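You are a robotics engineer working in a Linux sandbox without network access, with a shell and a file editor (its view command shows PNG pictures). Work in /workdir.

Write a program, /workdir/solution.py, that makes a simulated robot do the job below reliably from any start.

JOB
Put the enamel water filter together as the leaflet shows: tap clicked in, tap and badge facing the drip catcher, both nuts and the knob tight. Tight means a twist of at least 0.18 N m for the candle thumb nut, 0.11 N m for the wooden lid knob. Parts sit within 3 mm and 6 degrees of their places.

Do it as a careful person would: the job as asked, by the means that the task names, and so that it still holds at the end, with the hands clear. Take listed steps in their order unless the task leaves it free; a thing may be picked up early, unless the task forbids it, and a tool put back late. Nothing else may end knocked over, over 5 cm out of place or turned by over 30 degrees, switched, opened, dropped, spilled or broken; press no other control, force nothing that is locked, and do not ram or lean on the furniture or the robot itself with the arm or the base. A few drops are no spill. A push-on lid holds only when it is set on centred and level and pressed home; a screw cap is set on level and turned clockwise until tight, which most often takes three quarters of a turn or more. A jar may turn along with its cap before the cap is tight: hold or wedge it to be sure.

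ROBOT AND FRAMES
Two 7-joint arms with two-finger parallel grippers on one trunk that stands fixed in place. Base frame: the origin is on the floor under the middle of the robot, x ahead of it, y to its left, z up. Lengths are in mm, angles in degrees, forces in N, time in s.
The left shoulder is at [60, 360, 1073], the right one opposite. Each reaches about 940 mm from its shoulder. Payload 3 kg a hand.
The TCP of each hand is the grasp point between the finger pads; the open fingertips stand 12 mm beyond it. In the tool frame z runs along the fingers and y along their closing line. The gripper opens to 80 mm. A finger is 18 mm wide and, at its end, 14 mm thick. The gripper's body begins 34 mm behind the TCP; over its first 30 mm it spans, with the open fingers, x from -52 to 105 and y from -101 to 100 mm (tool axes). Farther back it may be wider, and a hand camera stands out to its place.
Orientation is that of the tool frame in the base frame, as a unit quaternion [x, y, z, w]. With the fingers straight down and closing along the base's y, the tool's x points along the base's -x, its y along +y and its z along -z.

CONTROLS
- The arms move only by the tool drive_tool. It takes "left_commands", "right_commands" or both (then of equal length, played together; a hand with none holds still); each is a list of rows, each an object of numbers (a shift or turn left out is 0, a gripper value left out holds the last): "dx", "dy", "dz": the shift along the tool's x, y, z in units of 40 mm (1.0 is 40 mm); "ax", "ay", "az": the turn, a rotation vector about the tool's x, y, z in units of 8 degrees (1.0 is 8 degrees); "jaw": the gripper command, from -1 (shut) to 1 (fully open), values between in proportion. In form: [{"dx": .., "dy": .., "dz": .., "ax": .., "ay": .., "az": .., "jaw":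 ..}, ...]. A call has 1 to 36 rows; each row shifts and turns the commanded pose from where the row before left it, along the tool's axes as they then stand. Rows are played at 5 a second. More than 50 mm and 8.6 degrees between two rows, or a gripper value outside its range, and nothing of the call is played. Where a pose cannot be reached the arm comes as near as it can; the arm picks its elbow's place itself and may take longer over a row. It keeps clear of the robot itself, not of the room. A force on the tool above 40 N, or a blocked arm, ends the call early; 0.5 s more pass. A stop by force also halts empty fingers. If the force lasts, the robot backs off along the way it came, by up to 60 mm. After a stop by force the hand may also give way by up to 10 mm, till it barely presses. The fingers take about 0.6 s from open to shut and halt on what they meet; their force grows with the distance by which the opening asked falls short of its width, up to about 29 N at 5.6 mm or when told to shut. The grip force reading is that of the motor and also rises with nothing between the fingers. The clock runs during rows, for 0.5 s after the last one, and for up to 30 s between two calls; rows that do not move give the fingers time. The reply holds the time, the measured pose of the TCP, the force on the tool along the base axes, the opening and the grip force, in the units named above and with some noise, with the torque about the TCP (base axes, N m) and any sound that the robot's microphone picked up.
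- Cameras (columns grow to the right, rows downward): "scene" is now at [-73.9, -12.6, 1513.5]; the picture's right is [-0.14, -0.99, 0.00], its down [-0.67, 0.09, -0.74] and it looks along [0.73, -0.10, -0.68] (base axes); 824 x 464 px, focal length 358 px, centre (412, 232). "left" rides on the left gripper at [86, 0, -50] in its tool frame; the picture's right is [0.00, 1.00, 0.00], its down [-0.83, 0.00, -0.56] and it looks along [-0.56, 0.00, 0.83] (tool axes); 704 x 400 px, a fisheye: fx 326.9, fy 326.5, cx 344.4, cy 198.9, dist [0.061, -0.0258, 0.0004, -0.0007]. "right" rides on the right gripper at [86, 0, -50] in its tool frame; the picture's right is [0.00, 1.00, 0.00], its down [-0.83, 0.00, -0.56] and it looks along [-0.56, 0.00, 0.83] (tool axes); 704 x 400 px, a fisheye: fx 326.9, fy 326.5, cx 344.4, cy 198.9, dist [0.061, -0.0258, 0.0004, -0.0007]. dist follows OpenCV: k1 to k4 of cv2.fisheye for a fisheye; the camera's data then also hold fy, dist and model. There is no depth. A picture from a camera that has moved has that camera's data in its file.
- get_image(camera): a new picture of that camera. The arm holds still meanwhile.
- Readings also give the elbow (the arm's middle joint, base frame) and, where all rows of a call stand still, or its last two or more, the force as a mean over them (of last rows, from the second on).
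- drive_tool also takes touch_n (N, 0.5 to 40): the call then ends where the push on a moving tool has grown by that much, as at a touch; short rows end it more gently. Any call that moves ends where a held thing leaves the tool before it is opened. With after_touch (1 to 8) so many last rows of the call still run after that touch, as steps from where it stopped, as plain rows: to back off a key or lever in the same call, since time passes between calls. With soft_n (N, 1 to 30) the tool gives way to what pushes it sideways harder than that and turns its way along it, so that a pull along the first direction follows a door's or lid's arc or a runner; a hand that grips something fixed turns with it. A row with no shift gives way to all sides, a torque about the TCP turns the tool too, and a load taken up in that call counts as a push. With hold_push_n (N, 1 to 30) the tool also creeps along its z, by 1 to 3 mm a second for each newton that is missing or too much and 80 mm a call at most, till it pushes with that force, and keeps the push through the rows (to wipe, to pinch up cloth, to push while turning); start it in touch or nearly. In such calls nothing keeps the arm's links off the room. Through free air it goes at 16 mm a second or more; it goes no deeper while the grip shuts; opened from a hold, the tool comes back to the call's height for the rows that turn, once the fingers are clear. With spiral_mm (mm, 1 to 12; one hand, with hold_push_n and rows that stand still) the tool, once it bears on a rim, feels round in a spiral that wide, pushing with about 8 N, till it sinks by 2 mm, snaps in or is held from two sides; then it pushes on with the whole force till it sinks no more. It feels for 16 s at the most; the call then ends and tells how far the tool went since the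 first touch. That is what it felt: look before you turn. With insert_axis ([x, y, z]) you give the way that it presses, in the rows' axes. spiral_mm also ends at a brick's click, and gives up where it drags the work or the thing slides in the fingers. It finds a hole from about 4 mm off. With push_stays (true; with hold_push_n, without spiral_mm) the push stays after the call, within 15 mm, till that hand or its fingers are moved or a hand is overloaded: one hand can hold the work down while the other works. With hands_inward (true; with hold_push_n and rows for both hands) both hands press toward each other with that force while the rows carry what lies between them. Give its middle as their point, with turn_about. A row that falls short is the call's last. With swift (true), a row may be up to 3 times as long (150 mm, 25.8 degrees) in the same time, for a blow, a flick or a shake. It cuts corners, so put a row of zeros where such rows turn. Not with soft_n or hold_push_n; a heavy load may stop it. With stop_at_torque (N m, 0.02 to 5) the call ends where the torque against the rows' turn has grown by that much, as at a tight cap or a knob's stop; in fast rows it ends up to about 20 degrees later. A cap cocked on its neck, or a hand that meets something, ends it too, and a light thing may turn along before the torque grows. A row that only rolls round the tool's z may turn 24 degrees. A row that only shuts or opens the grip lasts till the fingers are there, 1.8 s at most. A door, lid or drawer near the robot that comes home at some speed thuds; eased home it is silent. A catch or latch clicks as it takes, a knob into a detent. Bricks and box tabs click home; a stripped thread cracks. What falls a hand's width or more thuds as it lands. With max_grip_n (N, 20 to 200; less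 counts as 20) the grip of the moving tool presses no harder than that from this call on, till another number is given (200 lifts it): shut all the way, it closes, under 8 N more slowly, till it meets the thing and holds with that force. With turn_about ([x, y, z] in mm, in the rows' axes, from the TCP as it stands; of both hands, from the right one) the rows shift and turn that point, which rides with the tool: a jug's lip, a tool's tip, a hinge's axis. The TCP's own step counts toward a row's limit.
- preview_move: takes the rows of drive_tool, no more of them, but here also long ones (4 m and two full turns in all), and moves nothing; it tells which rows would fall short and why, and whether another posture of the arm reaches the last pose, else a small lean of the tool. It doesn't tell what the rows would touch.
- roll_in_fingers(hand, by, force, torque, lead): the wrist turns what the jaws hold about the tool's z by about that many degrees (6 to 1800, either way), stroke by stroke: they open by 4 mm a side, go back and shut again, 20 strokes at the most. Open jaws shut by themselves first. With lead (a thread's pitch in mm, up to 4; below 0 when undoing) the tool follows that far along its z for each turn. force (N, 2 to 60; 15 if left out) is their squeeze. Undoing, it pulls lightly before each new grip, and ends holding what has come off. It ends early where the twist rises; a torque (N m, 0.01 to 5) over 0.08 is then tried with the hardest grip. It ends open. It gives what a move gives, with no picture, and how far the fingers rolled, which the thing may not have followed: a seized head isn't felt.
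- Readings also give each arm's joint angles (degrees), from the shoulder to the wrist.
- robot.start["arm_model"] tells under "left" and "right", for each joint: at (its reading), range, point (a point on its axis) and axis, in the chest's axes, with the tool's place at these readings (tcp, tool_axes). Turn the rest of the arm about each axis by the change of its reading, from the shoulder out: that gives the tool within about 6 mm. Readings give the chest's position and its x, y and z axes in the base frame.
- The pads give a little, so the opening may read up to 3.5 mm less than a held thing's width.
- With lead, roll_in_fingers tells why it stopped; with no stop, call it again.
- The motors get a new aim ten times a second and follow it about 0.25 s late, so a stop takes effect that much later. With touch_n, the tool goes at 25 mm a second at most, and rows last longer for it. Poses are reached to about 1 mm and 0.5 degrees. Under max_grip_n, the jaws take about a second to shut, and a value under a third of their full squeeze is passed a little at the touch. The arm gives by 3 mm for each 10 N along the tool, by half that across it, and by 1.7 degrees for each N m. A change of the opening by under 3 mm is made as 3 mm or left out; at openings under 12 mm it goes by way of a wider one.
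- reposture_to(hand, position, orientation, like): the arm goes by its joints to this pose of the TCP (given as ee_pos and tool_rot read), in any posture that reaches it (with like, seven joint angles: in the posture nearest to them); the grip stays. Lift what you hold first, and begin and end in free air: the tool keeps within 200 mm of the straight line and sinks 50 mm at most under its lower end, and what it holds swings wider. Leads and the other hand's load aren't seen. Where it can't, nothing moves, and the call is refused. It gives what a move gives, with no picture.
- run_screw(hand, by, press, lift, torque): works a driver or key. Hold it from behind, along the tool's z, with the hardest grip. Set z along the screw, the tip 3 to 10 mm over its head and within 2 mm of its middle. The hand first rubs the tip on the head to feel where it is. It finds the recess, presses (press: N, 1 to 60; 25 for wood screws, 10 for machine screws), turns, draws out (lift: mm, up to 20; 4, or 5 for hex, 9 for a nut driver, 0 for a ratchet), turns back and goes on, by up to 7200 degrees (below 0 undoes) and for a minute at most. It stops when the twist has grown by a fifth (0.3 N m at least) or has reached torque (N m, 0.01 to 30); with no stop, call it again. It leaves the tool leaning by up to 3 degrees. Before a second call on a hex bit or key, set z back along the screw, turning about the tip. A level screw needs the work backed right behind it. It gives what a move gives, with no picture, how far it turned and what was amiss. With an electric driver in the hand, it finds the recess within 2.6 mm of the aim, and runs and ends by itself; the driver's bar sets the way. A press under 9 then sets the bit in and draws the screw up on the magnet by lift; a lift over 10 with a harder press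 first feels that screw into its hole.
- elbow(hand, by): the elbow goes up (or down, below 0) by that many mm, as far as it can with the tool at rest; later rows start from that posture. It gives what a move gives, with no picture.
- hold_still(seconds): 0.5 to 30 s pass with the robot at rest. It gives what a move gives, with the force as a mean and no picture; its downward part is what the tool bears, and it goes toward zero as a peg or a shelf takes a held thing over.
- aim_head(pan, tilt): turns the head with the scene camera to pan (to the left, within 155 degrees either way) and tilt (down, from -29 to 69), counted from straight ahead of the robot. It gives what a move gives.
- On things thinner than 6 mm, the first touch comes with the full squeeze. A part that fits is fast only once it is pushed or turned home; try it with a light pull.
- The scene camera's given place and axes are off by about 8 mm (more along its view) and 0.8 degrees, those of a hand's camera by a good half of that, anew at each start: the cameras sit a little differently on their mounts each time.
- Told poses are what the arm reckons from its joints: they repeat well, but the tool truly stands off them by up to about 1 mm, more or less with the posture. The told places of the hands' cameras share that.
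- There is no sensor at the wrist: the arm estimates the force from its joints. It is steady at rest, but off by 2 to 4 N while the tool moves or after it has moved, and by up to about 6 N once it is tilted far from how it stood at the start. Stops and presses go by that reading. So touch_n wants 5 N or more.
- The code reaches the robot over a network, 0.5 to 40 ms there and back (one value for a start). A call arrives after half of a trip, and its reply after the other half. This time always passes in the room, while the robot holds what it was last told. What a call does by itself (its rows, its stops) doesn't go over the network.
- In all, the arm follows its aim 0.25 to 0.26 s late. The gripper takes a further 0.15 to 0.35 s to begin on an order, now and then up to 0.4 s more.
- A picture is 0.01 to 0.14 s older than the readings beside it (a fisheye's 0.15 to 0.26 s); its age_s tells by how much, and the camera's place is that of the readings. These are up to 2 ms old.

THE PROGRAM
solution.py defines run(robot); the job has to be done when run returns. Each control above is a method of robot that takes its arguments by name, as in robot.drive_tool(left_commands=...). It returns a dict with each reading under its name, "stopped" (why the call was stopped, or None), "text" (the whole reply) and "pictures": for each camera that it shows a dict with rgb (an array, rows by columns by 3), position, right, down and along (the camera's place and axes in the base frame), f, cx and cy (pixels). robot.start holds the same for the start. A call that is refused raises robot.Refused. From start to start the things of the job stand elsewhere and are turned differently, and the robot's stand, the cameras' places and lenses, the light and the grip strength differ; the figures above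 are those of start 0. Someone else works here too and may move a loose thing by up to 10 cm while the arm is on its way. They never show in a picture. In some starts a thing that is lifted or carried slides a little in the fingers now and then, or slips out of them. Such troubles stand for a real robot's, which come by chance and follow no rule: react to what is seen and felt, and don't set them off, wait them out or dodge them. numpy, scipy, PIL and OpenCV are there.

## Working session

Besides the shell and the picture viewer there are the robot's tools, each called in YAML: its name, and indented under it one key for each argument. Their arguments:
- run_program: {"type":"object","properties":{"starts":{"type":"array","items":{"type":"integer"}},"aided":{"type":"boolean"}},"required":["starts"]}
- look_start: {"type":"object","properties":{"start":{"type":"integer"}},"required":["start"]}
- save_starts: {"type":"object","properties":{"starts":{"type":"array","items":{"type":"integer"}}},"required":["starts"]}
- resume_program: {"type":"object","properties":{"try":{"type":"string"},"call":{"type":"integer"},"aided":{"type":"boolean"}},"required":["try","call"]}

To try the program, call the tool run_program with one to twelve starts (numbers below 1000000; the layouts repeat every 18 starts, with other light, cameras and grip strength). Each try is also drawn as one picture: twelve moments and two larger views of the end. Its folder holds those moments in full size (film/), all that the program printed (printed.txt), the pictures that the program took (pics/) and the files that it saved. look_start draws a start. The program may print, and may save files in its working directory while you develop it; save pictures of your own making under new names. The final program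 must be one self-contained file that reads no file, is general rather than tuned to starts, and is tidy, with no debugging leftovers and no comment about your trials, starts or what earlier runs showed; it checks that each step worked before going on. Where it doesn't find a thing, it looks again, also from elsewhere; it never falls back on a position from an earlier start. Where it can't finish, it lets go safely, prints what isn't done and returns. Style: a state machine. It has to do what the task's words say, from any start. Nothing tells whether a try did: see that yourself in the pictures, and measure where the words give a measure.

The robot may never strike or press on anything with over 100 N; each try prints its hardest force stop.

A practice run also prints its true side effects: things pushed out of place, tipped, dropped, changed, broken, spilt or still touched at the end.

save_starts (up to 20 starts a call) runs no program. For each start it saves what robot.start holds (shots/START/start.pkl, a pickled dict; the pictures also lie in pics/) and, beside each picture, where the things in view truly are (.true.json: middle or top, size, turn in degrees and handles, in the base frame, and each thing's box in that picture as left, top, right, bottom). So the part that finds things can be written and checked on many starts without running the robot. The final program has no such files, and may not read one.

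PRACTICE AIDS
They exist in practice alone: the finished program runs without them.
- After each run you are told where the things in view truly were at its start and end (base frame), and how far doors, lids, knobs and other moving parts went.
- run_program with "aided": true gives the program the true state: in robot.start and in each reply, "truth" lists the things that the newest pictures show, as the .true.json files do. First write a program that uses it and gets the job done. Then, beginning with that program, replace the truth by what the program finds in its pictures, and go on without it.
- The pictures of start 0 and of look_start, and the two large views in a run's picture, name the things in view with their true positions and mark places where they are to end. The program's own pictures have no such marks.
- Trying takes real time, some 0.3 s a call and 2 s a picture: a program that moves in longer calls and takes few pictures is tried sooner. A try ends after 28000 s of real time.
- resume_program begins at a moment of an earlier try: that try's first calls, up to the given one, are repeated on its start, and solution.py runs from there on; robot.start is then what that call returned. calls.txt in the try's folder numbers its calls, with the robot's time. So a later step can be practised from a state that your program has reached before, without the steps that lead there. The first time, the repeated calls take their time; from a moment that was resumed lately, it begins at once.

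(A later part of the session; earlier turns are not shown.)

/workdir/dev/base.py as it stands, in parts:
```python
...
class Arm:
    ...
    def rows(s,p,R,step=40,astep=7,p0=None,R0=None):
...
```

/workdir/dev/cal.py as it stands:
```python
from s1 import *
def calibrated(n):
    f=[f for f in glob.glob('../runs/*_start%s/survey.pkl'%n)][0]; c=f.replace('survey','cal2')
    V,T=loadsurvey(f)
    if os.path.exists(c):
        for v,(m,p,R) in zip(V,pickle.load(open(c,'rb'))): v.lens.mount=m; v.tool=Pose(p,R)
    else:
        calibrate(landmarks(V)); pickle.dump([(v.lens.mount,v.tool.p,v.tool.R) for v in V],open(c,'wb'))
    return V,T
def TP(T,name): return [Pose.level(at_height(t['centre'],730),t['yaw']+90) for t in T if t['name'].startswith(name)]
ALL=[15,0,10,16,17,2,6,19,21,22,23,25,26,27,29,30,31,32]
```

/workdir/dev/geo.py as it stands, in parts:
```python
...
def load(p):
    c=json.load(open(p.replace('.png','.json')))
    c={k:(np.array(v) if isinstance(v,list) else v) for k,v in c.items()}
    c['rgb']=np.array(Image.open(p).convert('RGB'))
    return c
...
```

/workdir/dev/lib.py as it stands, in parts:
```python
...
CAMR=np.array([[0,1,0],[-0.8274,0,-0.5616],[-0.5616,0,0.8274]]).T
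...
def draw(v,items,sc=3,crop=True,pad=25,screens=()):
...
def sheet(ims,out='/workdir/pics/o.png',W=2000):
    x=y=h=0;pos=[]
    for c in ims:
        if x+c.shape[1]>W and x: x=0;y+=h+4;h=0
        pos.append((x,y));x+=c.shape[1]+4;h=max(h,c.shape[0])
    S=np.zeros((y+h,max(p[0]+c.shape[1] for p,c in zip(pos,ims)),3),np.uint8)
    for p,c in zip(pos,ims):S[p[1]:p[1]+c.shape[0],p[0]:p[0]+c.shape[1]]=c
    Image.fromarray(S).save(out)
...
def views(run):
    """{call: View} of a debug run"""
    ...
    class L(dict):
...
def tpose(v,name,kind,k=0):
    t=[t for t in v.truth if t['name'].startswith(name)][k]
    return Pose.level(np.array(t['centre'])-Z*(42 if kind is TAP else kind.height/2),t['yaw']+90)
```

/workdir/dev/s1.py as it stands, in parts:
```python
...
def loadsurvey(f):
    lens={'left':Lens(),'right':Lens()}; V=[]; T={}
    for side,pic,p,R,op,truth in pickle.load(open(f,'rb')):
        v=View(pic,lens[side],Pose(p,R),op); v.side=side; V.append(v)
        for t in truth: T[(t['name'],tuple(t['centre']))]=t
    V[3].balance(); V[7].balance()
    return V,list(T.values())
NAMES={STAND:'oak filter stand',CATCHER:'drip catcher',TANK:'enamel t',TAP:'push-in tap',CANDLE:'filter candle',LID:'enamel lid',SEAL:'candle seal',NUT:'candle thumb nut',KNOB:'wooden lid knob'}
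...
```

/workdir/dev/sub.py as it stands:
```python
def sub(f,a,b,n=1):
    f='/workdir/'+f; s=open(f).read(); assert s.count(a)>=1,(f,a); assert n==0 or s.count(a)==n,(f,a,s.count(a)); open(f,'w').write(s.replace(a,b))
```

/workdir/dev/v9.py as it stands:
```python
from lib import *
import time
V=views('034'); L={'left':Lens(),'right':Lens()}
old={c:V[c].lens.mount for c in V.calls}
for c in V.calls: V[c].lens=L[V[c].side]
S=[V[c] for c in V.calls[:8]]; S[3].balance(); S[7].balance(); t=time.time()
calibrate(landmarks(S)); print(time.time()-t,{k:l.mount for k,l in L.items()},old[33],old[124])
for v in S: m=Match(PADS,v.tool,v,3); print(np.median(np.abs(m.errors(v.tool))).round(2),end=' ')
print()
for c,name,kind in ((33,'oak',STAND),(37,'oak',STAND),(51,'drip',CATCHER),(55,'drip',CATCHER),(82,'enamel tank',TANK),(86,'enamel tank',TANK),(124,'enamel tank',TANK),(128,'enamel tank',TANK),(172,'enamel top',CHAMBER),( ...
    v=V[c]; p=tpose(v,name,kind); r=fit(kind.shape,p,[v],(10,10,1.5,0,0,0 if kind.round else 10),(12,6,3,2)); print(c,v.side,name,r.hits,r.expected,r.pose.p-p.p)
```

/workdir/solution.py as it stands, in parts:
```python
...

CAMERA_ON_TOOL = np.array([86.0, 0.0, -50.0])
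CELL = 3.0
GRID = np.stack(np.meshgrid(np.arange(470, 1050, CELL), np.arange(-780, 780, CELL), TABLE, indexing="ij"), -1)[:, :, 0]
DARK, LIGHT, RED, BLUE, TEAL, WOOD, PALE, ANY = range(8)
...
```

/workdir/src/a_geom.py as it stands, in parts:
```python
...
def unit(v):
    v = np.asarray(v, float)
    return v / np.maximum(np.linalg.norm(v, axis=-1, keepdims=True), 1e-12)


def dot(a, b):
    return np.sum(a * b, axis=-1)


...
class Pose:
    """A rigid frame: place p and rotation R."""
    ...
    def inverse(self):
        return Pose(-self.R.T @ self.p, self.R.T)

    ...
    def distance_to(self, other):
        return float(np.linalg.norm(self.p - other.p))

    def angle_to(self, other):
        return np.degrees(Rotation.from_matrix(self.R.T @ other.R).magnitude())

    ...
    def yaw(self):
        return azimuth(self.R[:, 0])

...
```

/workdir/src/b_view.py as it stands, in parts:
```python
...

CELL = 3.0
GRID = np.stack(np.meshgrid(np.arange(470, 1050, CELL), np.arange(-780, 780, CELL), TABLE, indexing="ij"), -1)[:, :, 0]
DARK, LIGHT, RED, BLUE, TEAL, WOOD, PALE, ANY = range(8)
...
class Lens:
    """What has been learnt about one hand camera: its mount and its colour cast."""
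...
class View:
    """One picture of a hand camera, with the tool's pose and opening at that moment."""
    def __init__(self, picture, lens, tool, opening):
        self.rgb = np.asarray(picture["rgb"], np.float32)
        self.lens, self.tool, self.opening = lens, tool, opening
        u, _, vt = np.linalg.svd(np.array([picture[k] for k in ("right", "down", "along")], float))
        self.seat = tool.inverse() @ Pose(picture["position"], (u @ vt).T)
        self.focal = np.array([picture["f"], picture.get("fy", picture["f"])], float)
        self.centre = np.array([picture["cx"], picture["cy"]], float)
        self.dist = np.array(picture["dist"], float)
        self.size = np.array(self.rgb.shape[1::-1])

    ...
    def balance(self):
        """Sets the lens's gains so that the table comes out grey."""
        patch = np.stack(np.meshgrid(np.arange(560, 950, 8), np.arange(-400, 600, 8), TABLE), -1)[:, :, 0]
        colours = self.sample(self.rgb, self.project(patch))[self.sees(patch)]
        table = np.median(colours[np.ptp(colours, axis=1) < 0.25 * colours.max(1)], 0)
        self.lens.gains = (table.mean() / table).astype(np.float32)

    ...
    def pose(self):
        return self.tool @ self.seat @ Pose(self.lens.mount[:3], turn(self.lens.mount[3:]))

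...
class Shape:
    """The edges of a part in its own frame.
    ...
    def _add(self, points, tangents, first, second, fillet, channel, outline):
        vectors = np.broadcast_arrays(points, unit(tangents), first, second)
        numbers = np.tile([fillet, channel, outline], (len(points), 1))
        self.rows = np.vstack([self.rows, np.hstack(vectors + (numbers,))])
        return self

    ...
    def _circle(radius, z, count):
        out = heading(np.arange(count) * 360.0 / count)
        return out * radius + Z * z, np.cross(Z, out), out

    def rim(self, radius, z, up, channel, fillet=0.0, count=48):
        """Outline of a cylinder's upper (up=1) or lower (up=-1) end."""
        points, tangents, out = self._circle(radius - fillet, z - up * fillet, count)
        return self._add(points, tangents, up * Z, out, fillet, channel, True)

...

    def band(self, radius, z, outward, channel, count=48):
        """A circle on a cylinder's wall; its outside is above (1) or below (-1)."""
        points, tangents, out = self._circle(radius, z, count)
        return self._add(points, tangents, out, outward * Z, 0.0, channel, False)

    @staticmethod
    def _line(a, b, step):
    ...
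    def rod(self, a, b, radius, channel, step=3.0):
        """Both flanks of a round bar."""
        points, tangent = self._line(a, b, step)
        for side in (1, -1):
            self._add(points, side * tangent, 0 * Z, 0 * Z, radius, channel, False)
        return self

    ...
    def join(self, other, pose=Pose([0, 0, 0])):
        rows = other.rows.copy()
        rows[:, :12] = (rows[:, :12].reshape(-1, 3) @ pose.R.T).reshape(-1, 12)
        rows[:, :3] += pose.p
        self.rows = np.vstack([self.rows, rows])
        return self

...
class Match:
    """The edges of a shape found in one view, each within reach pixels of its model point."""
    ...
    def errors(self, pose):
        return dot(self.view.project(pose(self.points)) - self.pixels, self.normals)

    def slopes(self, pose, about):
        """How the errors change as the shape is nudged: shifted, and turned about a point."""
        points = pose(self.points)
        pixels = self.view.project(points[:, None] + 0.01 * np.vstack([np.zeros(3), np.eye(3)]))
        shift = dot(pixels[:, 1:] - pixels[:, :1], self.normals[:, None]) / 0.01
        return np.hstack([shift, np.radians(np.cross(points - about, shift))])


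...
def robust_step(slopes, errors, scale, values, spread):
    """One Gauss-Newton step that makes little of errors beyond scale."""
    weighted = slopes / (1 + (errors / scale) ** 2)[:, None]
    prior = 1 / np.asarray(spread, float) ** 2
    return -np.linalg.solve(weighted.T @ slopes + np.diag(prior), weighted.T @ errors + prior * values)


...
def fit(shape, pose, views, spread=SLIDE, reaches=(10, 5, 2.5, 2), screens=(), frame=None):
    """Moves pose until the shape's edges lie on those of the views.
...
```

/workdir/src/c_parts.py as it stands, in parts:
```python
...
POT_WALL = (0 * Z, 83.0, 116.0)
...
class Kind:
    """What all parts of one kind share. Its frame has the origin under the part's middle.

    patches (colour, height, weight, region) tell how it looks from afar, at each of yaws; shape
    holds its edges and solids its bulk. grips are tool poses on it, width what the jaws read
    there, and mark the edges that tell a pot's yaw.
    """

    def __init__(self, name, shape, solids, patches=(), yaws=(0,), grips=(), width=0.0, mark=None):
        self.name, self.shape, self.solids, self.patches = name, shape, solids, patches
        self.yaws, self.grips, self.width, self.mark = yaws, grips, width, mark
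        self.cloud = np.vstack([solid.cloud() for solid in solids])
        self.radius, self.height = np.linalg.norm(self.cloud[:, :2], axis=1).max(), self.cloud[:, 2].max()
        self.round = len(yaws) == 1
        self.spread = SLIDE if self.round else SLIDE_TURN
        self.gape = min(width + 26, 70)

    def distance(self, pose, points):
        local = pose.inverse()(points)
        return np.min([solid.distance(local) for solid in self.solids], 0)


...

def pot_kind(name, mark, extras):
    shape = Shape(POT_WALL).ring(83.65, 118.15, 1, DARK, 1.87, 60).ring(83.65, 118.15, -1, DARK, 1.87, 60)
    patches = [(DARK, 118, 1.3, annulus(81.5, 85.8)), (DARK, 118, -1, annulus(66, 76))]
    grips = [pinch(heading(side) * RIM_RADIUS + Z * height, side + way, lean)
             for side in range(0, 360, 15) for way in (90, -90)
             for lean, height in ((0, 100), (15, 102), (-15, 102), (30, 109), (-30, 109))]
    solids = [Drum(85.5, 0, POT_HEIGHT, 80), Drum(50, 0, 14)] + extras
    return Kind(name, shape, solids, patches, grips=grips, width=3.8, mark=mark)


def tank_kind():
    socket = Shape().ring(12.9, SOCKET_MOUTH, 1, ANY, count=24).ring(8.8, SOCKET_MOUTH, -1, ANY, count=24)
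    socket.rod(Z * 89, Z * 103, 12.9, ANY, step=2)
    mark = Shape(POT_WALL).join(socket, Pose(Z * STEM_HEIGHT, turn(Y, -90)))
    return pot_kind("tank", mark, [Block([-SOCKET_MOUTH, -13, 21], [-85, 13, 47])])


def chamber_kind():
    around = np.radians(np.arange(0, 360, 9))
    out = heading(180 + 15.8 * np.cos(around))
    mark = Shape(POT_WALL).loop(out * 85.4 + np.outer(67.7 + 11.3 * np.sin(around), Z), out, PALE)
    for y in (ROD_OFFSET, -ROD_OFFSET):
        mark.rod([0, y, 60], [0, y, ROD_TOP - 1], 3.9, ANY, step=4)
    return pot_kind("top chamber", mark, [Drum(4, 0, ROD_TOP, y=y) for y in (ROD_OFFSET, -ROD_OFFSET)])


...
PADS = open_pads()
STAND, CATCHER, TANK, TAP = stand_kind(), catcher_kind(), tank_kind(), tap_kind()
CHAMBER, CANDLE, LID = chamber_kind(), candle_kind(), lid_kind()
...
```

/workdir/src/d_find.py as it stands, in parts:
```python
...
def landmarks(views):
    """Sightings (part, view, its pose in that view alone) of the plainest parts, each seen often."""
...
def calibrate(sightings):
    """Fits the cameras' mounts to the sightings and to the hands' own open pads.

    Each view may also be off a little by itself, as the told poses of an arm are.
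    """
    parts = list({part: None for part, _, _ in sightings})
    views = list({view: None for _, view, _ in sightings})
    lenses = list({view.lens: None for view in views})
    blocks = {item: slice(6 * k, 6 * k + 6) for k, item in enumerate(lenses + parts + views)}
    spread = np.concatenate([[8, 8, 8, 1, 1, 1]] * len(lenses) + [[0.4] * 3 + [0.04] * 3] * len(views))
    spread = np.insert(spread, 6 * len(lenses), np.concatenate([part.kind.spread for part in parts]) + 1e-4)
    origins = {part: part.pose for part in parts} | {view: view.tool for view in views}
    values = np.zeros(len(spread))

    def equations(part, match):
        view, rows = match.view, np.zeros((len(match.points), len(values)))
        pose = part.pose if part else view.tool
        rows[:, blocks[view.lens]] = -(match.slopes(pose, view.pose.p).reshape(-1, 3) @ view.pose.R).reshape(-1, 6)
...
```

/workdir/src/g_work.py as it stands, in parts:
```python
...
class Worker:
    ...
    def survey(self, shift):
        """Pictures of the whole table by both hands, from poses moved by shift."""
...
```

```bash
cd /workdir/dev && cat > v10.py <<'E'
from lib import *
V=views('034'); N=Pose([86,0,-50],CAMR)
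for c in V.calls[:14]:
    d=N.inverse()@V[c].seat; print(c,V[c].seat.p,Rotation.from_matrix(d.R).as_rotvec(degrees=True))
for n in (0,5,9):
    s=pickle.load(open('../shots/%d/start.pkl'%n,'rb'))
    for side in ('left','right'):
        v=View(s['pictures'][side],Lens(),Pose(s[side+'_ee_pos'],Rotation.from_quat(s[side+'_tool_rot']).as_matrix()),80); print(n,v.seat.p,Rotation.from_matrix((N.inverse()@v.seat).R).as_rotvec(degrees=True),s[side+'_tool_rot'],s['pictures'][side]['right'])
E
python3 v10.py; sed -n 1,12p ../runs/034_start3/calls.txt; cat ../runs/034_start3/pics/009_left.json
```

```text
5 [ 87.2   0.  -50.3] [-0.08 -0.01 -0.06]
8 [ 86.22  -1.1  -50.09] [-0.13  0.02 -0.06]
11 [ 87.1    0.68 -49.96] [-0.06  0.08 -0.1 ]
14 [ 86.9   -0.33 -50.25] [-0.03  0.03 -0.1 ]
19 [ 86.7   -0.32 -48.63] [-0.11  0.06 -0.03]
22 [ 87.54  -0.56 -48.9 ] [ 0.04  0.06 -0.13]
25 [ 87.01   0.25 -48.74] [-0.07  0.09  0.01]
28 [ 87.11  -0.52 -48.75] [-0.05  0.05 -0.04]
33 [ 87.14  -0.41 -49.93] [-0.1  -0.02 -0.12]
37 [ 87.03  -0.21 -50.23] [-0.09 -0.02 -0.13]
47 [ 87.1   -0.37 -50.02] [-0.15  0.06 -0.08]
51 [ 86.54   0.82 -50.02] [ 0.01 -0.1  -0.06]
55 [ 86.82   0.85 -50.13] [-0.01 -0.08 -0.06]
62 [ 85.93  -0.64 -50.79] [-0.06 -0.02 -0.07]
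0 [ 87.4   0.1 -50.1] [0.01 0.   0.04] [0.0, 1.0, 0.0, 0.0] [0. 1. 0.]
0 [ 86.   -0.7 -49.8] [ 0.   -0.02  0.03] [0.0, 1.0, 0.0, 0.0] [ 0.  1. -0.]
5 [ 86.     0.73 -50.6 ] [-0.02 -0.11 -0.09] [0.001, 1.0, 0.0, 0.0] [ 0.  1. -0.]
5 [ 86.8  -0.2 -49.8] [-0.   -0.14  0.  ] [0.0, 1.0, 0.0, 0.0] [ 0.  1. -0.]
9 [ 87.2  -0.2 -50.3] [-0.05 -0.02 -0.02] [0.0, 1.0, 0.0, 0.0] [-0.  1. -0.]
9 [ 85.7  -0.5 -49.6] [-0.06 -0.02 -0.03] [0.0, 1.0, 0.0, 0.0] [-0.  1. -0.]
1 1.2 s drive_tool
2 2.5 s drive_tool
3 5.0 s drive_tool
4 6.0 s hold_still
5 6.0 s get_image
6 8.6 s drive_tool
7 9.6 s hold_still
8 9.7 s get_image
9 14.0 s drive_tool
10 15.1 s hold_still
11 15.1 s get_image
12 17.6 s drive_tool
{"position": [669.5, 560.9, 1029.9], "right": [0.9381, 0.3464, -0.0035], "down": [0.2875, -0.7731, 0.5654], "along": [0.1931, -0.5314, -0.8248], "f": 326.9, "cx": 344.4, "cy": 198.9, "fy": 326.5, "dist": [0.061, -0.0258, 0.0004, -0.0007], "model": "fisheye", "age_s": 0.223}
```

```bash
cd /workdir/dev && cat > pad2.py <<'E'
from cal import *
N=Pose([86,0,-50],CAMR); rows=[]
for n in ALL:
    f=glob.glob('../runs/*_start%s/survey.pkl'%n)[0]; V,T=loadsurvey(f); A=[]
    for v in V:
        cam=v.tool@v.seat; t=cam@N.inverse(); A.append(v.tool.p-t.p); v.tool=t; v.seat=N   # camera-derived tool
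    S=landmarks(V); calibrate(S); A=np.array(A)
    for k in (0,4):
        E=[]
        for v in V[k:k+4]: pass
    # mean error of parts
    E=[]
    for part in {p:0 for p,_,_ in S}:
        nm=NAMES[part.kind]; t=min(TP(T,nm),key=lambda q:q.distance_to(part.pose)); E.append(part.pose.p-t.p)
    E=np.median(E,0); print(n,'A left',A[:4].mean(0),A[:4].std(0),'right',A[4:].mean(0),'err',E[:2]); rows.append(np.r_[A[:4].mean(0)[:2],A[4:].mean(0)[:2],E[:2]])
R=np.array(rows); print(np.corrcoef(R.T)[4:].round(2),R.std(0),R.mean(0))
E
python3 pad2.py
```

```text
15 A left [-0.28 -0.52 -0.31] [0.06 0.35 0.1 ] right [ 0.71 -0.07  0.19] err [-1.24 -0.33]
0 A left [ 1.08 -0.49 -0.46] [0.15 0.2  0.18] right [-0.16  0.82  0.19] err [-0.09 -0.66]
10 A left [-0.25  0.67 -0.65] [0.12 0.15 0.05] right [-0.3  -0.49  0.07] err [ 0.45 -0.08]
16 A left [-0.96  0.07 -0.52] [0.12 0.09 0.14] right [ 0.57 -0.54  0.24] err [-0.34  0.15]
17 A left [ 0.76  0.06 -0.43] [0.05 0.11 0.1 ] right [0.18 0.53 0.63] err [ 0.91 -1.42]
2 A left [ 0.19 -1.01 -0.44] [0.05 0.18 0.12] right [0.75 0.61 0.29] err [-0.45 -0.37]
6 A left [ 0.94  0.3  -0.5 ] [0.24 0.1  0.08] right [-0.52  0.21  0.09] err [ 0.37 -0.68]
19 A left [-0.64  0.64 -0.21] [0.12 0.14 0.07] right [ 0.12 -0.78  0.42] err [0.18 0.12]
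21 A left [ 0.34  1.08 -0.48] [0.17 0.2  0.07] right [-0.58 -0.26  0.2 ] err [0.74 0.2 ]
22 A left [ 0.43  0.75 -0.56] [0.2  0.23 0.12] right [-0.6  -0.08 -0.05] err [-0.14 -0.23]
23 A left [-0.61 -0.58 -0.43] [0.17 0.07 0.31] right [ 0.46 -0.14  0.12] err [0.07 0.42]
25 A left [ 0.96  0.24 -0.49] [0.06 0.07 0.06] right [-0.23  0.39  0.16] err [-0.4  -0.76]
26 A left [ 0.67 -0.74 -0.41] [0.21 0.1  0.1 ] right [0.3  0.54 0.08] err [-0.13 -0.55]
27 A left [ 0.82  0.77 -0.49] [0.13 0.2  0.24] right [-0.51  0.24  0.38] err [-0.13 -0.69]
29 A left [-0.78 -0.08 -0.4 ] [0.11 0.22 0.09] right [ 0.43 -0.47  0.07] err [0.25 0.05]
30 A left [-0.46  1.06 -0.37] [0.22 0.01 0.16] right [-0.38 -0.63  0.42] err [ 0.67 -0.71]
31 A left [ 0.36 -0.81 -0.41] [0.13 0.18 0.18] right [0.53 0.37 0.19] err [-0.36  0.29]
32 A left [-0.74  0.07 -0.42] [0.14 0.03 0.15] right [ 0.35 -0.45 -0.01] err [0.89 1.65]
[[-0.08  0.52 -0.42 -0.3   1.    0.14]
 [-0.65 -0.07  0.31 -0.52  0.14  1.  ]] [0.67 0.64 0.46 0.48 0.54 0.64] [ 0.1   0.08  0.06 -0.01  0.07 -0.2 ]
```

```bash
cd /workdir/dev && python3 - <<'E'
from sub import sub
sub('src/b_view.py','''tool.inverse() @ Pose(picture["position"], (u @ vt).T)''','''Pose(CAMERA_ON_TOOL, tool.R.T @ (u @ vt).T)''')
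sub('src/b_view.py','''CELL = 3.0
''','''CAMERA_ON_TOOL = np.array([86.0, 0.0, -50.0])
CELL = 3.0
''')
sub('src/d_find.py','[[0.4] * 3 + [0.04] * 3]','[[0.6] * 3 + [0.04] * 3]')
E
python3 v9.py; rm -f ../runs/*/cal2.pkl; cat > pad3.py <<'E'
from cal import *
for n in ALL:
    V,T=calibrated(n); print(n,[round(float(np.median(np.abs(Match(PADS,v.tool,v,3).errors(v.tool)))),2) for v in V],V[0].lens.mount,V[4].lens.mount)
E
python3 pad3.py
```

```text
5.49662971496582 {'left': array([-1.68, -1.38,  2.12,  0.07,  0.13,  0.23]), 'right': array([-2.02,  5.71, -5.82, -0.26, -0.16,  0.18])} [-0.86 -0.96  2.65  0.06  0.06  0.24] [-2.06  6.08 -6.9  -0.36 -0.16  0.2 ]
0.2 0.08 0.19 0.16 0.28 0.33 0.23 0.27 
33 left oak 91 93 [-0.2  -0.19  0.52]
37 left oak 59 63 [ 0.22 -0.23  0.3 ]
51 left drip 103 112 [ 0.33 -0.24  0.61]
55 left drip 104 112 [ 0.29 -0.08  0.25]
82 left enamel tank 90 98 [-0.5   0.46  0.25]
86 left enamel tank 18 19 [-0.97  0.96  0.95]
124 right enamel tank 93 98 [-0.33 -0.99  0.76]
128 right enamel tank 15 26 [ 0.01 -0.9   1.61]
172 right enamel top 84 98 [-0.18 -0.63 -0.25]
176 right enamel top 17 28 [ 0.33 -1.07  1.37]
172 right wooden 48 48 [ 0.12 -1.05  0.77]
176 right wooden 48 48 [ 0.66 -1.05  1.21]
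176 right candle seal 60 60 [-1.42 -0.51  0.37]
15 [0.18, 0.18, 0.74, 0.38, 0.14, 0.62, 0.8, 0.12] [ 1.69  4.38 -3.84 -1.   -0.16  0.44] [ 2.72  0.89  3.97 -0.26  0.17 -0.03]
0 [0.1, 0.3, 0.13, 0.15, 0.24, 0.34, 0.12, 0.11] [-1.01 -1.23  0.01  0.14  0.08 -0.11] [ 1.47  0.46  5.38 -0.24  0.27 -0.16]
10 [0.11, 0.38, 0.46, 0.21, 0.25, 0.42, 0.18, 0.07] [ 0.36  0.65  4.6  -0.17  0.25 -0.27] [-1.61  0.46  6.23  0.06 -0.18  0.58]
16 [0.33, 0.08, 0.48, 0.15, 0.13, 0.35, 0.18, 0.13] [ 1.97  3.76  0.94 -0.18 -0.14  0.01] [-0.38  0.24 12.84  0.05 -0.31 -0.45]
17 [0.17, 0.37, 0.3, 0.21, 0.1, 0.25, 0.32, 0.2] [ 1.79  3.43 -4.39 -0.61 -0.21  0.25] [-0.27  5.96 -2.2   0.13 -0.05  0.45]
2 [0.15, 0.14, 0.21, 0.21, 0.2, 0.32, 0.12, 0.3] [-0.41 -2.67 -3.43 -0.32 -0.13 -0.33] [-2.72  1.93  0.7  -0.08  0.14 -0.2 ]
6 [0.15, 0.31, 0.32, 0.11, 0.09, 0.29, 0.16, 0.22] [-3.1  -1.22 -1.62  0.01 -0.11  0.28] [-0.2   1.3   1.56 -0.29  0.19  0.18]
19 [0.09, 0.53, 0.27, 0.2, 0.22, 0.17, 0.45, 0.41] [ 1.5  -3.    0.42 -0.18  0.24 -0.52] [ 0.27 -2.64 -3.1   0.11 -0.52 -0.44]
21 [0.1, 0.25, 0.14, 0.2, 0.2, 0.2, 0.08, 0.13] [ 3.78  3.12 -1.87 -0.17  0.18  0.5 ] [-2.13 -4.01 -2.19 -0.18  0.38  0.36]
22 [0.26, 0.11, 0.09, 0.16, 0.1, 0.54, 0.23, 0.18] [-1.85  0.94  3.45  0.3   0.41 -0.12] [ 3.66 -5.27 -2.49 -0.11  0.69  0.09]
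23 [0.2, 0.19, 0.18, 0.19, 0.14, 0.07, 0.34, 0.28] [-0.77  1.62  2.23 -0.    0.58  0.25] [ 1.43 -0.45  1.03  0.33  0.5   0.04]
25 [0.22, 0.56, 0.4, 0.17, 0.13, 0.45, 0.37, 0.27] [ 0.24 -3.19  5.75  0.16  0.24  0.  ] [ 2.74  2.84  0.97 -0.26 -0.04  0.4 ]
26 [0.19, 0.32, 0.37, 0.23, 0.54, 0.15, 0.5, 0.16] [ 3.33  0.17  4.85  0.01 -0.02 -0.26] [ 0.14 -2.4   5.97  0.3   0.08  0.31]
27 [0.2, 0.24, 0.18, 0.26, 0.09, 0.08, 0.13, 0.16] [-3.07  0.58 -7.42  0.11  0.21 -0.04] [-1.73 -2.4  -7.67  0.2   0.42  0.28]
29 [0.21, 0.09, 0.35, 0.3, 0.19, 0.19, 0.25, 0.13] [-0.77  1.09  1.64  0.44  0.1   0.04] [-1.23 -3.26 -2.28  0.11  0.22 -0.05]
30 [0.12, 0.35, 0.14, 0.11, 0.19, 0.51, 0.1, 0.23] [ 0.97  3.85  1.86 -0.   -0.28  0.13] [ 3.35 -1.7   2.69  0.02 -0.16 -0.33]
31 [0.27, 0.19, 0.24, 0.24, 0.27, 0.3, 0.23, 0.26] [ 2.05  1.48 -1.92  0.07  0.22 -0.09] [ 4.22  5.27  6.78 -0.07  0.2  -0.54]
32 [0.29, 0.47, 0.41, 0.11, 0.22, 0.12, 0.15, 0.12] [-2.54  4.34 -5.02 -0.26 -0.04  0.03] [ 4.42  4.73 -0.72 -0.12  0.23  0.45]
```

```bash
cd /workdir/dev && python3 - <<'E'
from sub import sub
sub('src/b_view.py','''    def band(self, radius, z, outward, channel, count=48):
        """A circle on a cylinder's wall; its outside is above (1) or below (-1)."""
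        points, tangents, out = self._circle(radius, z, count)
        return self._add(points, tangents, out, outward * Z, 0.0, channel, False)

''','')
E
grep -n "band(" ../src/*.py; cat > v11.py <<'E'
from cal import *
ims=[]
for n,k,name in ((15,1,'enamel tank'),(15,5,'enamel top'),(15,6,'enamel tank'),(15,2,'enamel top'),(0,6,'enamel tank'),(0,2,'enamel top')):
    V,T=calibrated(n); v=V[k]; p=fit(TANK.shape,TP(T,name)[0],[v]).pose
    s=Shape().rod(Z*14,Z*110,85,TEAL,step=8).rim(85,0,-1,TEAL,0,90)
    im=draw(v,[(s,p)],sc=4,pad=8); print(im.shape); ims.append(im)
sheet(ims,W=2000)
E
python3 v11.py
```

```text
(512, 780, 3)
(400, 516, 3)
(1600, 2816, 3)
(324, 448, 3)
(96, 296, 3)
(1600, 2816, 3)
```

View /workdir/pics/o.png

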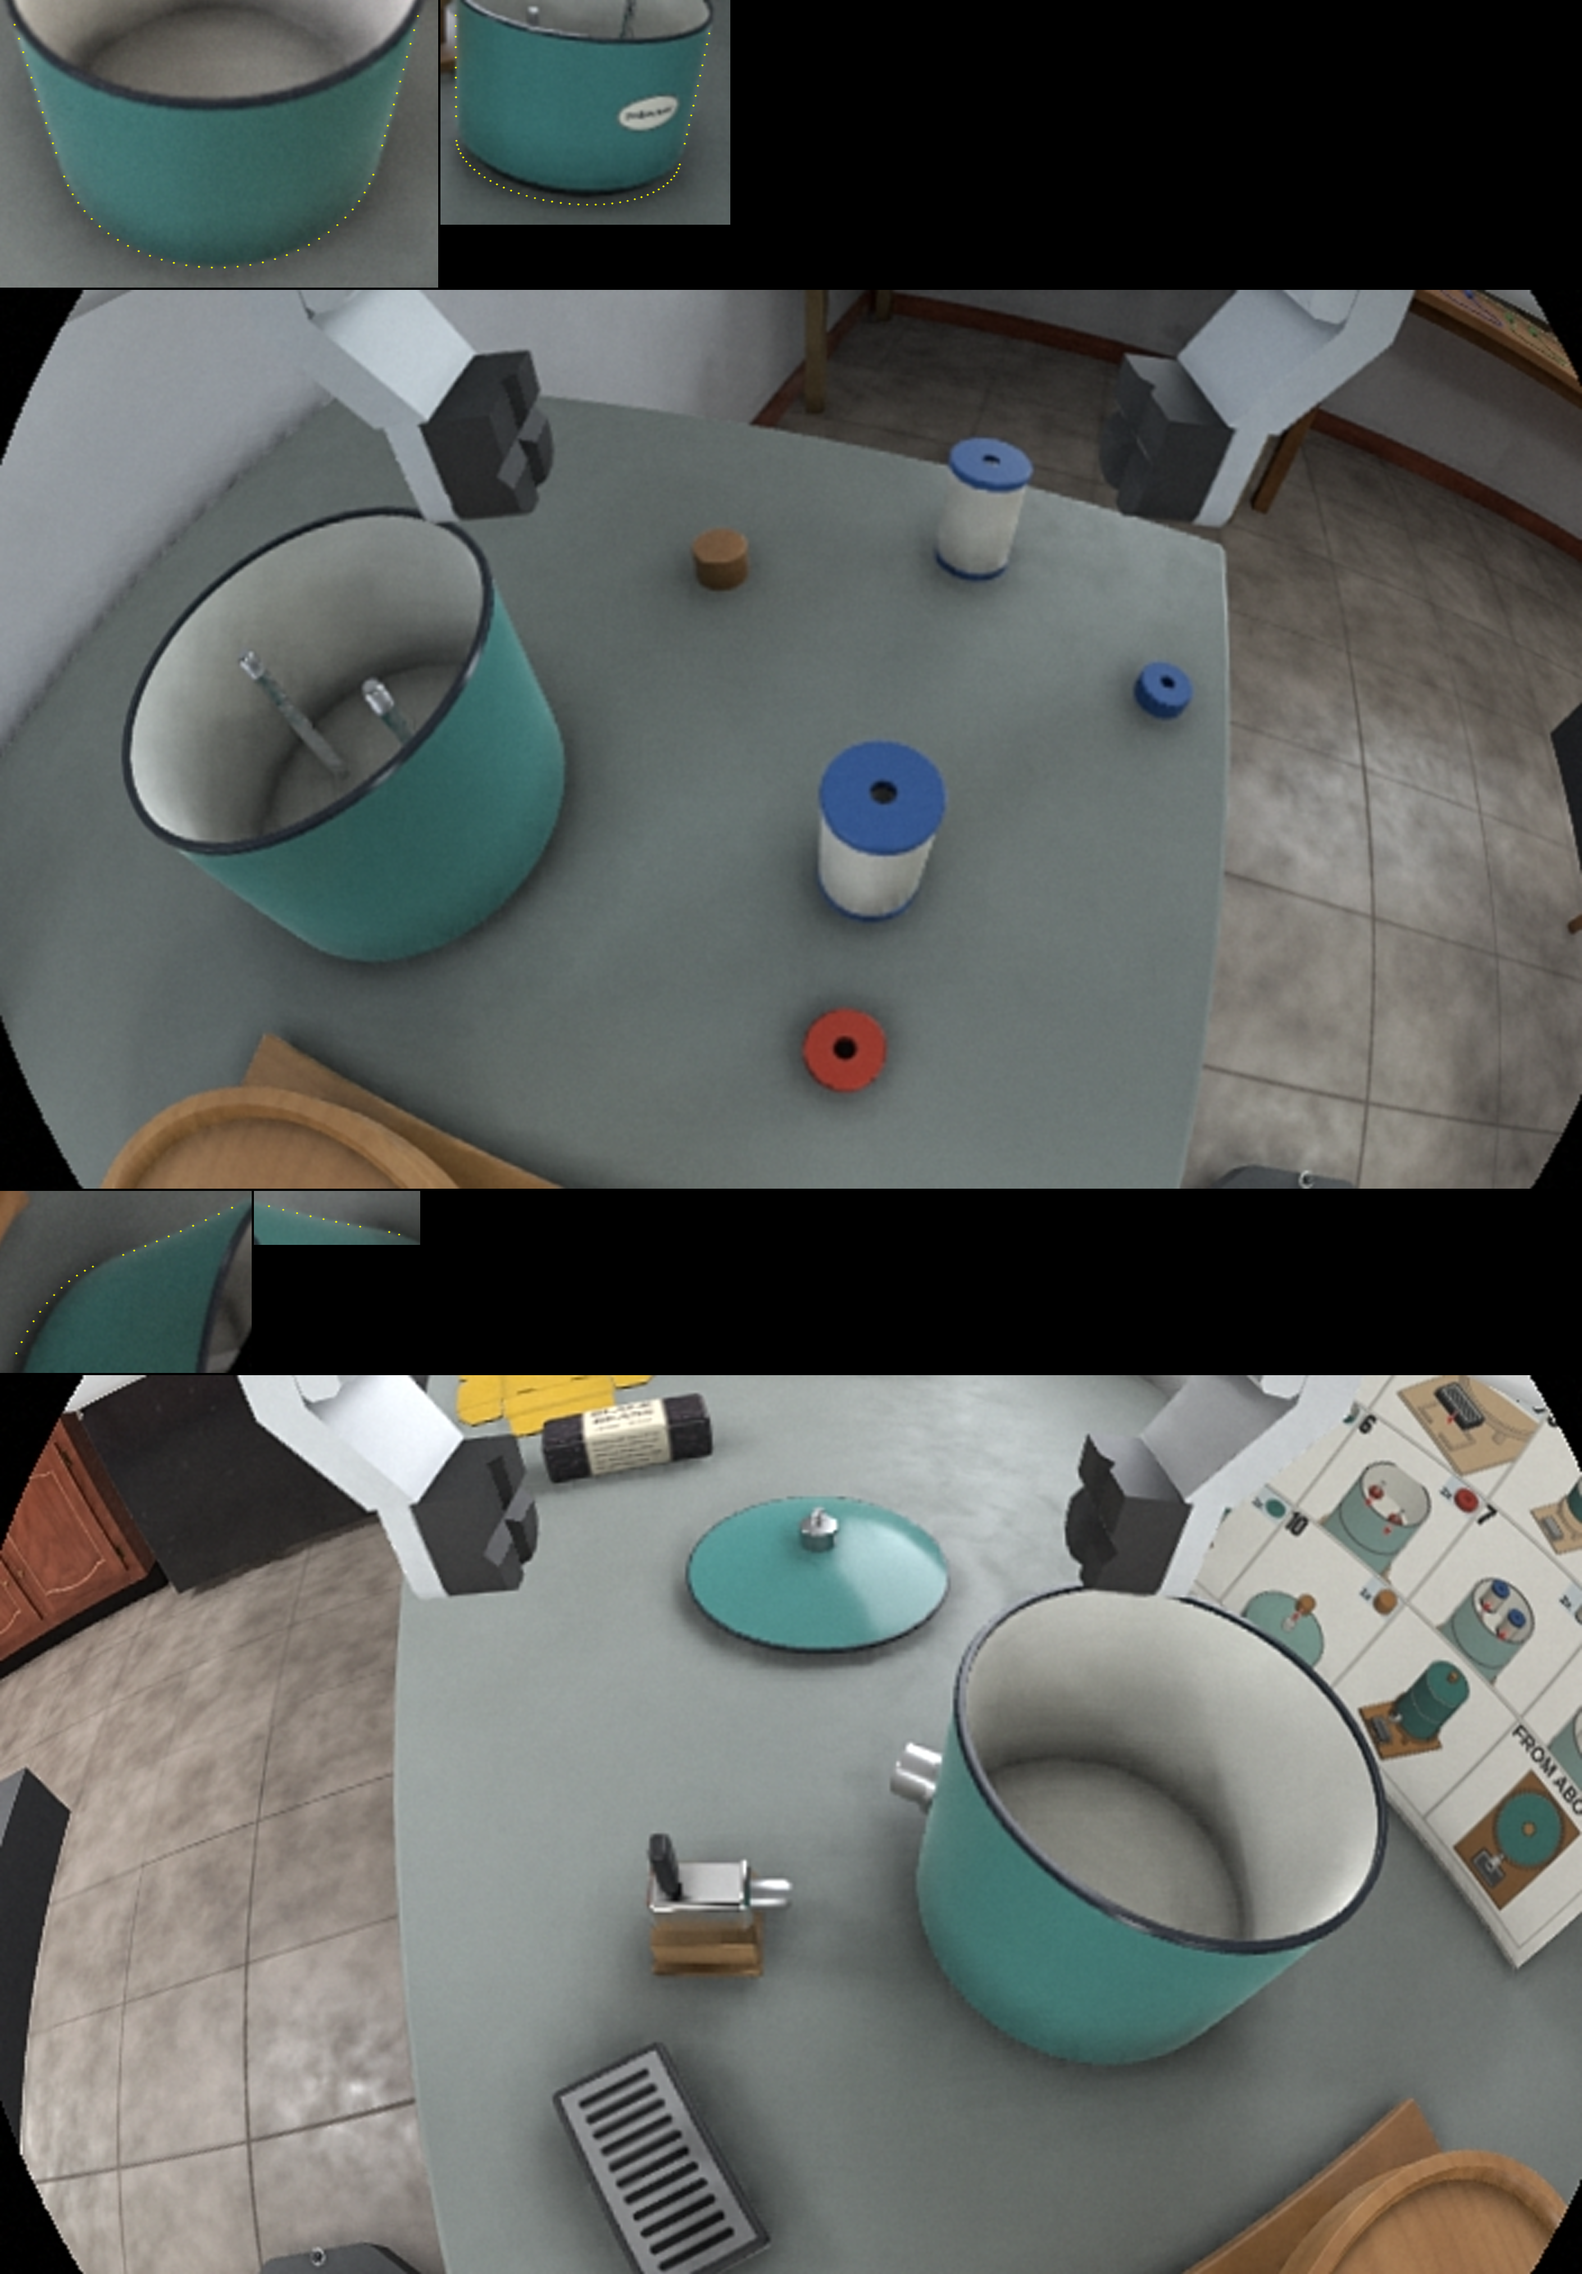

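```bash
cd /workdir/dev && cat > v12.py <<'E'
from cal import *
for name,z0 in (('enamel tank',0),('enamel top',10)):
    rows=[]
    for n in ALL[:10]:
        V,T=calibrated(n); p=fit(TANK.shape,TP(T,name)[0],V).pose
        for v in V:
            for k,s in enumerate((Shape(POT_WALL).rod(Z*20,Z*110,85,TEAL,step=8),Shape(POT_WALL).rim(85,z0,-1,TEAL,0,90))):
                m=Match(s,p,v,5)
                if len(m.points)>5:
                    e=m.errors(p); S=m.slopes(p,p.p); out=unit(m.points*[1,1,0])@p.R.T
                    rows+=[(k,a,b,c) for a,b,c in zip(e,dot(S[:,:3],out),S[:,2])]
    R=np.array(rows)
    W=R[R[:,0]==0]; print(name,'wall dr',np.median(-W[:,1]/W[:,2]))
    F=R[R[:,0]==1]; x=np.zeros(2)
    for sc in (3,1,.5,.5): x+=robust_step(F[:,2:],F[:,1]+F[:,2:]@x,sc,x,[9,9])
    print(' foot dr,dz',x,np.median(np.abs(F[:,1]+F[:,2:]@x)))
E
python3 v12.py
```

```text
enamel tank wall dr -0.3292360427696893
 foot dr,dz [-0.56  1.82] 0.19235713277185468
enamel top wall dr -0.20202326510860374
 foot dr,dz [-0.49  1.  ] 0.16625450206329417
```

```bash
cd /workdir/dev && python3 - <<'E'
from sub import sub
sub('src/c_parts.py','''    holds its edges and solids its bulk. grips are tool poses on it, width what the jaws read
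    there, and mark the edges that tell a pot's yaw.
    """

    def __init__(self, name, shape, solids, patches=(), yaws=(0,), grips=(), width=0.0, mark=None):
        self.name, self.shape, self.solids, self.patches = name, shape, solids, patches
        self.yaws, self.grips, self.width, self.mark = yaws, grips, width, mark
''','''    holds its edges and solids its bulk. grips are tool poses on it and width is what the jaws read
    there. mark holds the edges that tell a pot's yaw, held those that show from a grip.
    """

    def __init__(self, name, shape, solids, patches=(), yaws=(0,), grips=(), width=0.0, mark=None, held=None):
        self.name, self.shape, self.solids, self.patches = name, shape, solids, patches
        self.yaws, self.grips, self.width = yaws, grips, width
        self.mark, self.held = mark, held or shape
''')
sub('src/c_parts.py','def pot_kind(name, mark, extras):','def pot_kind(name, foot, mark, extras):')
sub('src/c_parts.py','''    patches = [(DARK, 118, 1.3,''','''    held = Shape(POT_WALL).join(shape).rod(Z * 20, Z * 85, 84.7, TEAL, step=8).rim(84.5, foot, -1, TEAL, count=150)
    patches = [(DARK, 118, 1.3,''')
sub('src/c_parts.py','width=3.8, mark=mark)','width=3.8, mark=mark, held=held)')
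sub('src/c_parts.py','pot_kind("tank", mark','pot_kind("tank", 1.8, mark')
sub('src/c_parts.py','pot_kind("top chamber", mark','pot_kind("top chamber", 11, mark')
E
cat > v13.py <<'E'
from lib import *
V=views('034'); L={'left':Lens(),'right':Lens()}
for c in V.calls: V[c].lens=L[V[c].side]
S=[V[c] for c in V.calls[:8]]; S[3].balance(); S[7].balance(); calibrate(landmarks(S)); ims=[]
for c,name,kind in ((86,'enamel tank',TANK),(95,'enamel tank',TANK),(101,'enamel tank',TANK),(176,'enamel top',CHAMBER),(181,'enamel top',CHAMBER),(187,'enamel top',CHAMBER),(193,'enamel top',CHAMBER)):
    v=V[c]; t=[t for t in v.truth if t['name'].startswith(name)][0]
    g=min(kind.grips,key=lambda g:(tpose(v,name,kind)@g).angle_to(v.tool)+(tpose(v,name,kind)@g).distance_to(v.tool)); p=v.tool@g.inverse()
    for sp in ((1,1,3,3,2,1),(.5,.5,3,3,3,1)):
        r=fit(kind.held,p,[v],sp,(16,8,4,2,2),frame=v.tool); d=v.tool.inverse()@r.pose@g
        print(c,r.hits,r.expected,'in hand',d.p,Rotation.from_matrix(d.R).as_rotvec(degrees=True),'mid err',r.pose(Z*60)-t['centre'],'tilt %.1f'%r.pose.tilt,t['tilt'])
    if c in(95,181): ims.append(draw(v,[(kind.held,r.pose)],sc=1,crop=False))
sheet([cv2.resize(i,None,fx=1.3,fy=1.3) for i in ims])
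E
python3 v13.py
```

```text
86 69 73 in hand [ 0.32  0.96 -0.18] [ 0.28 -0.16  0.22] mid err [-0.97  0.68  0.94] tilt 0.1 0
86 68 73 in hand [ 0.21  0.85 -0.21] [ 0.23 -0.15  0.14] mid err [-1.04  0.67  1.05] tilt 0.1 0
95 52 70 in hand [ 0.63  0.15 -0.75] [ 1.46 -0.05  0.17] mid err [ 0.03  0.52 -0.04] tilt 1.4 1
95 53 71 in hand [ 0.13  0.16 -0.8 ] [ 1.52 -0.08 -0.15] mid err [-0.01  0.47 -0.08] tilt 1.4 1
101 59 73 in hand [ 0.62 -0.27 -0.95] [ 1.43 -0.09  0.07] mid err [-0.01  0.64  0.79] tilt 0.3 0
101 60 73 in hand [-0.02 -0.28 -0.93] [ 1.47 -0.08 -0.33] mid err [-0.04  0.59  0.71] tilt 0.3 0
176 69 81 in hand [-0.5  -0.6  -1.75] [-0.2   0.01 -0.4 ] mid err [-0.08 -0.94  0.96] tilt 0.2 0
176 69 81 in hand [-0.13 -0.57 -1.72] [-0.17  0.04 -0.66] mid err [-0.09 -0.95  0.97] tilt 0.2 0
181 45 87 in hand [1.38 0.18 4.18] [-1.42  0.87 -1.18] mid err [0.29 0.17 0.45] tilt 1.3 2
181 41 85 in hand [0.32 0.25 4.29] [-1.36  0.89 -0.47] mid err [0.31 0.2  0.43] tilt 1.3 2
187 43 84 in hand [0.98 0.35 2.23] [-1.5  -0.16  0.04] mid err [ 0.08 -0.77  2.21] tilt 1.3 2
187 39 81 in hand [0.15 0.54 1.45] [-1.4  -0.39  0.9 ] mid err [-0.2  -0.81  3.14] tilt 1.2 2
193 36 82 in hand [0.3  0.53 2.87] [-1.35  0.63 -0.36] mid err [ 0.27 -0.21  1.47] tilt 1.5 2
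193 45 80 in hand [0.07 0.31 2.31] [-1.53 -0.15  0.54] mid err [-0.12 -0.56  1.77] tilt 1.5 2
```

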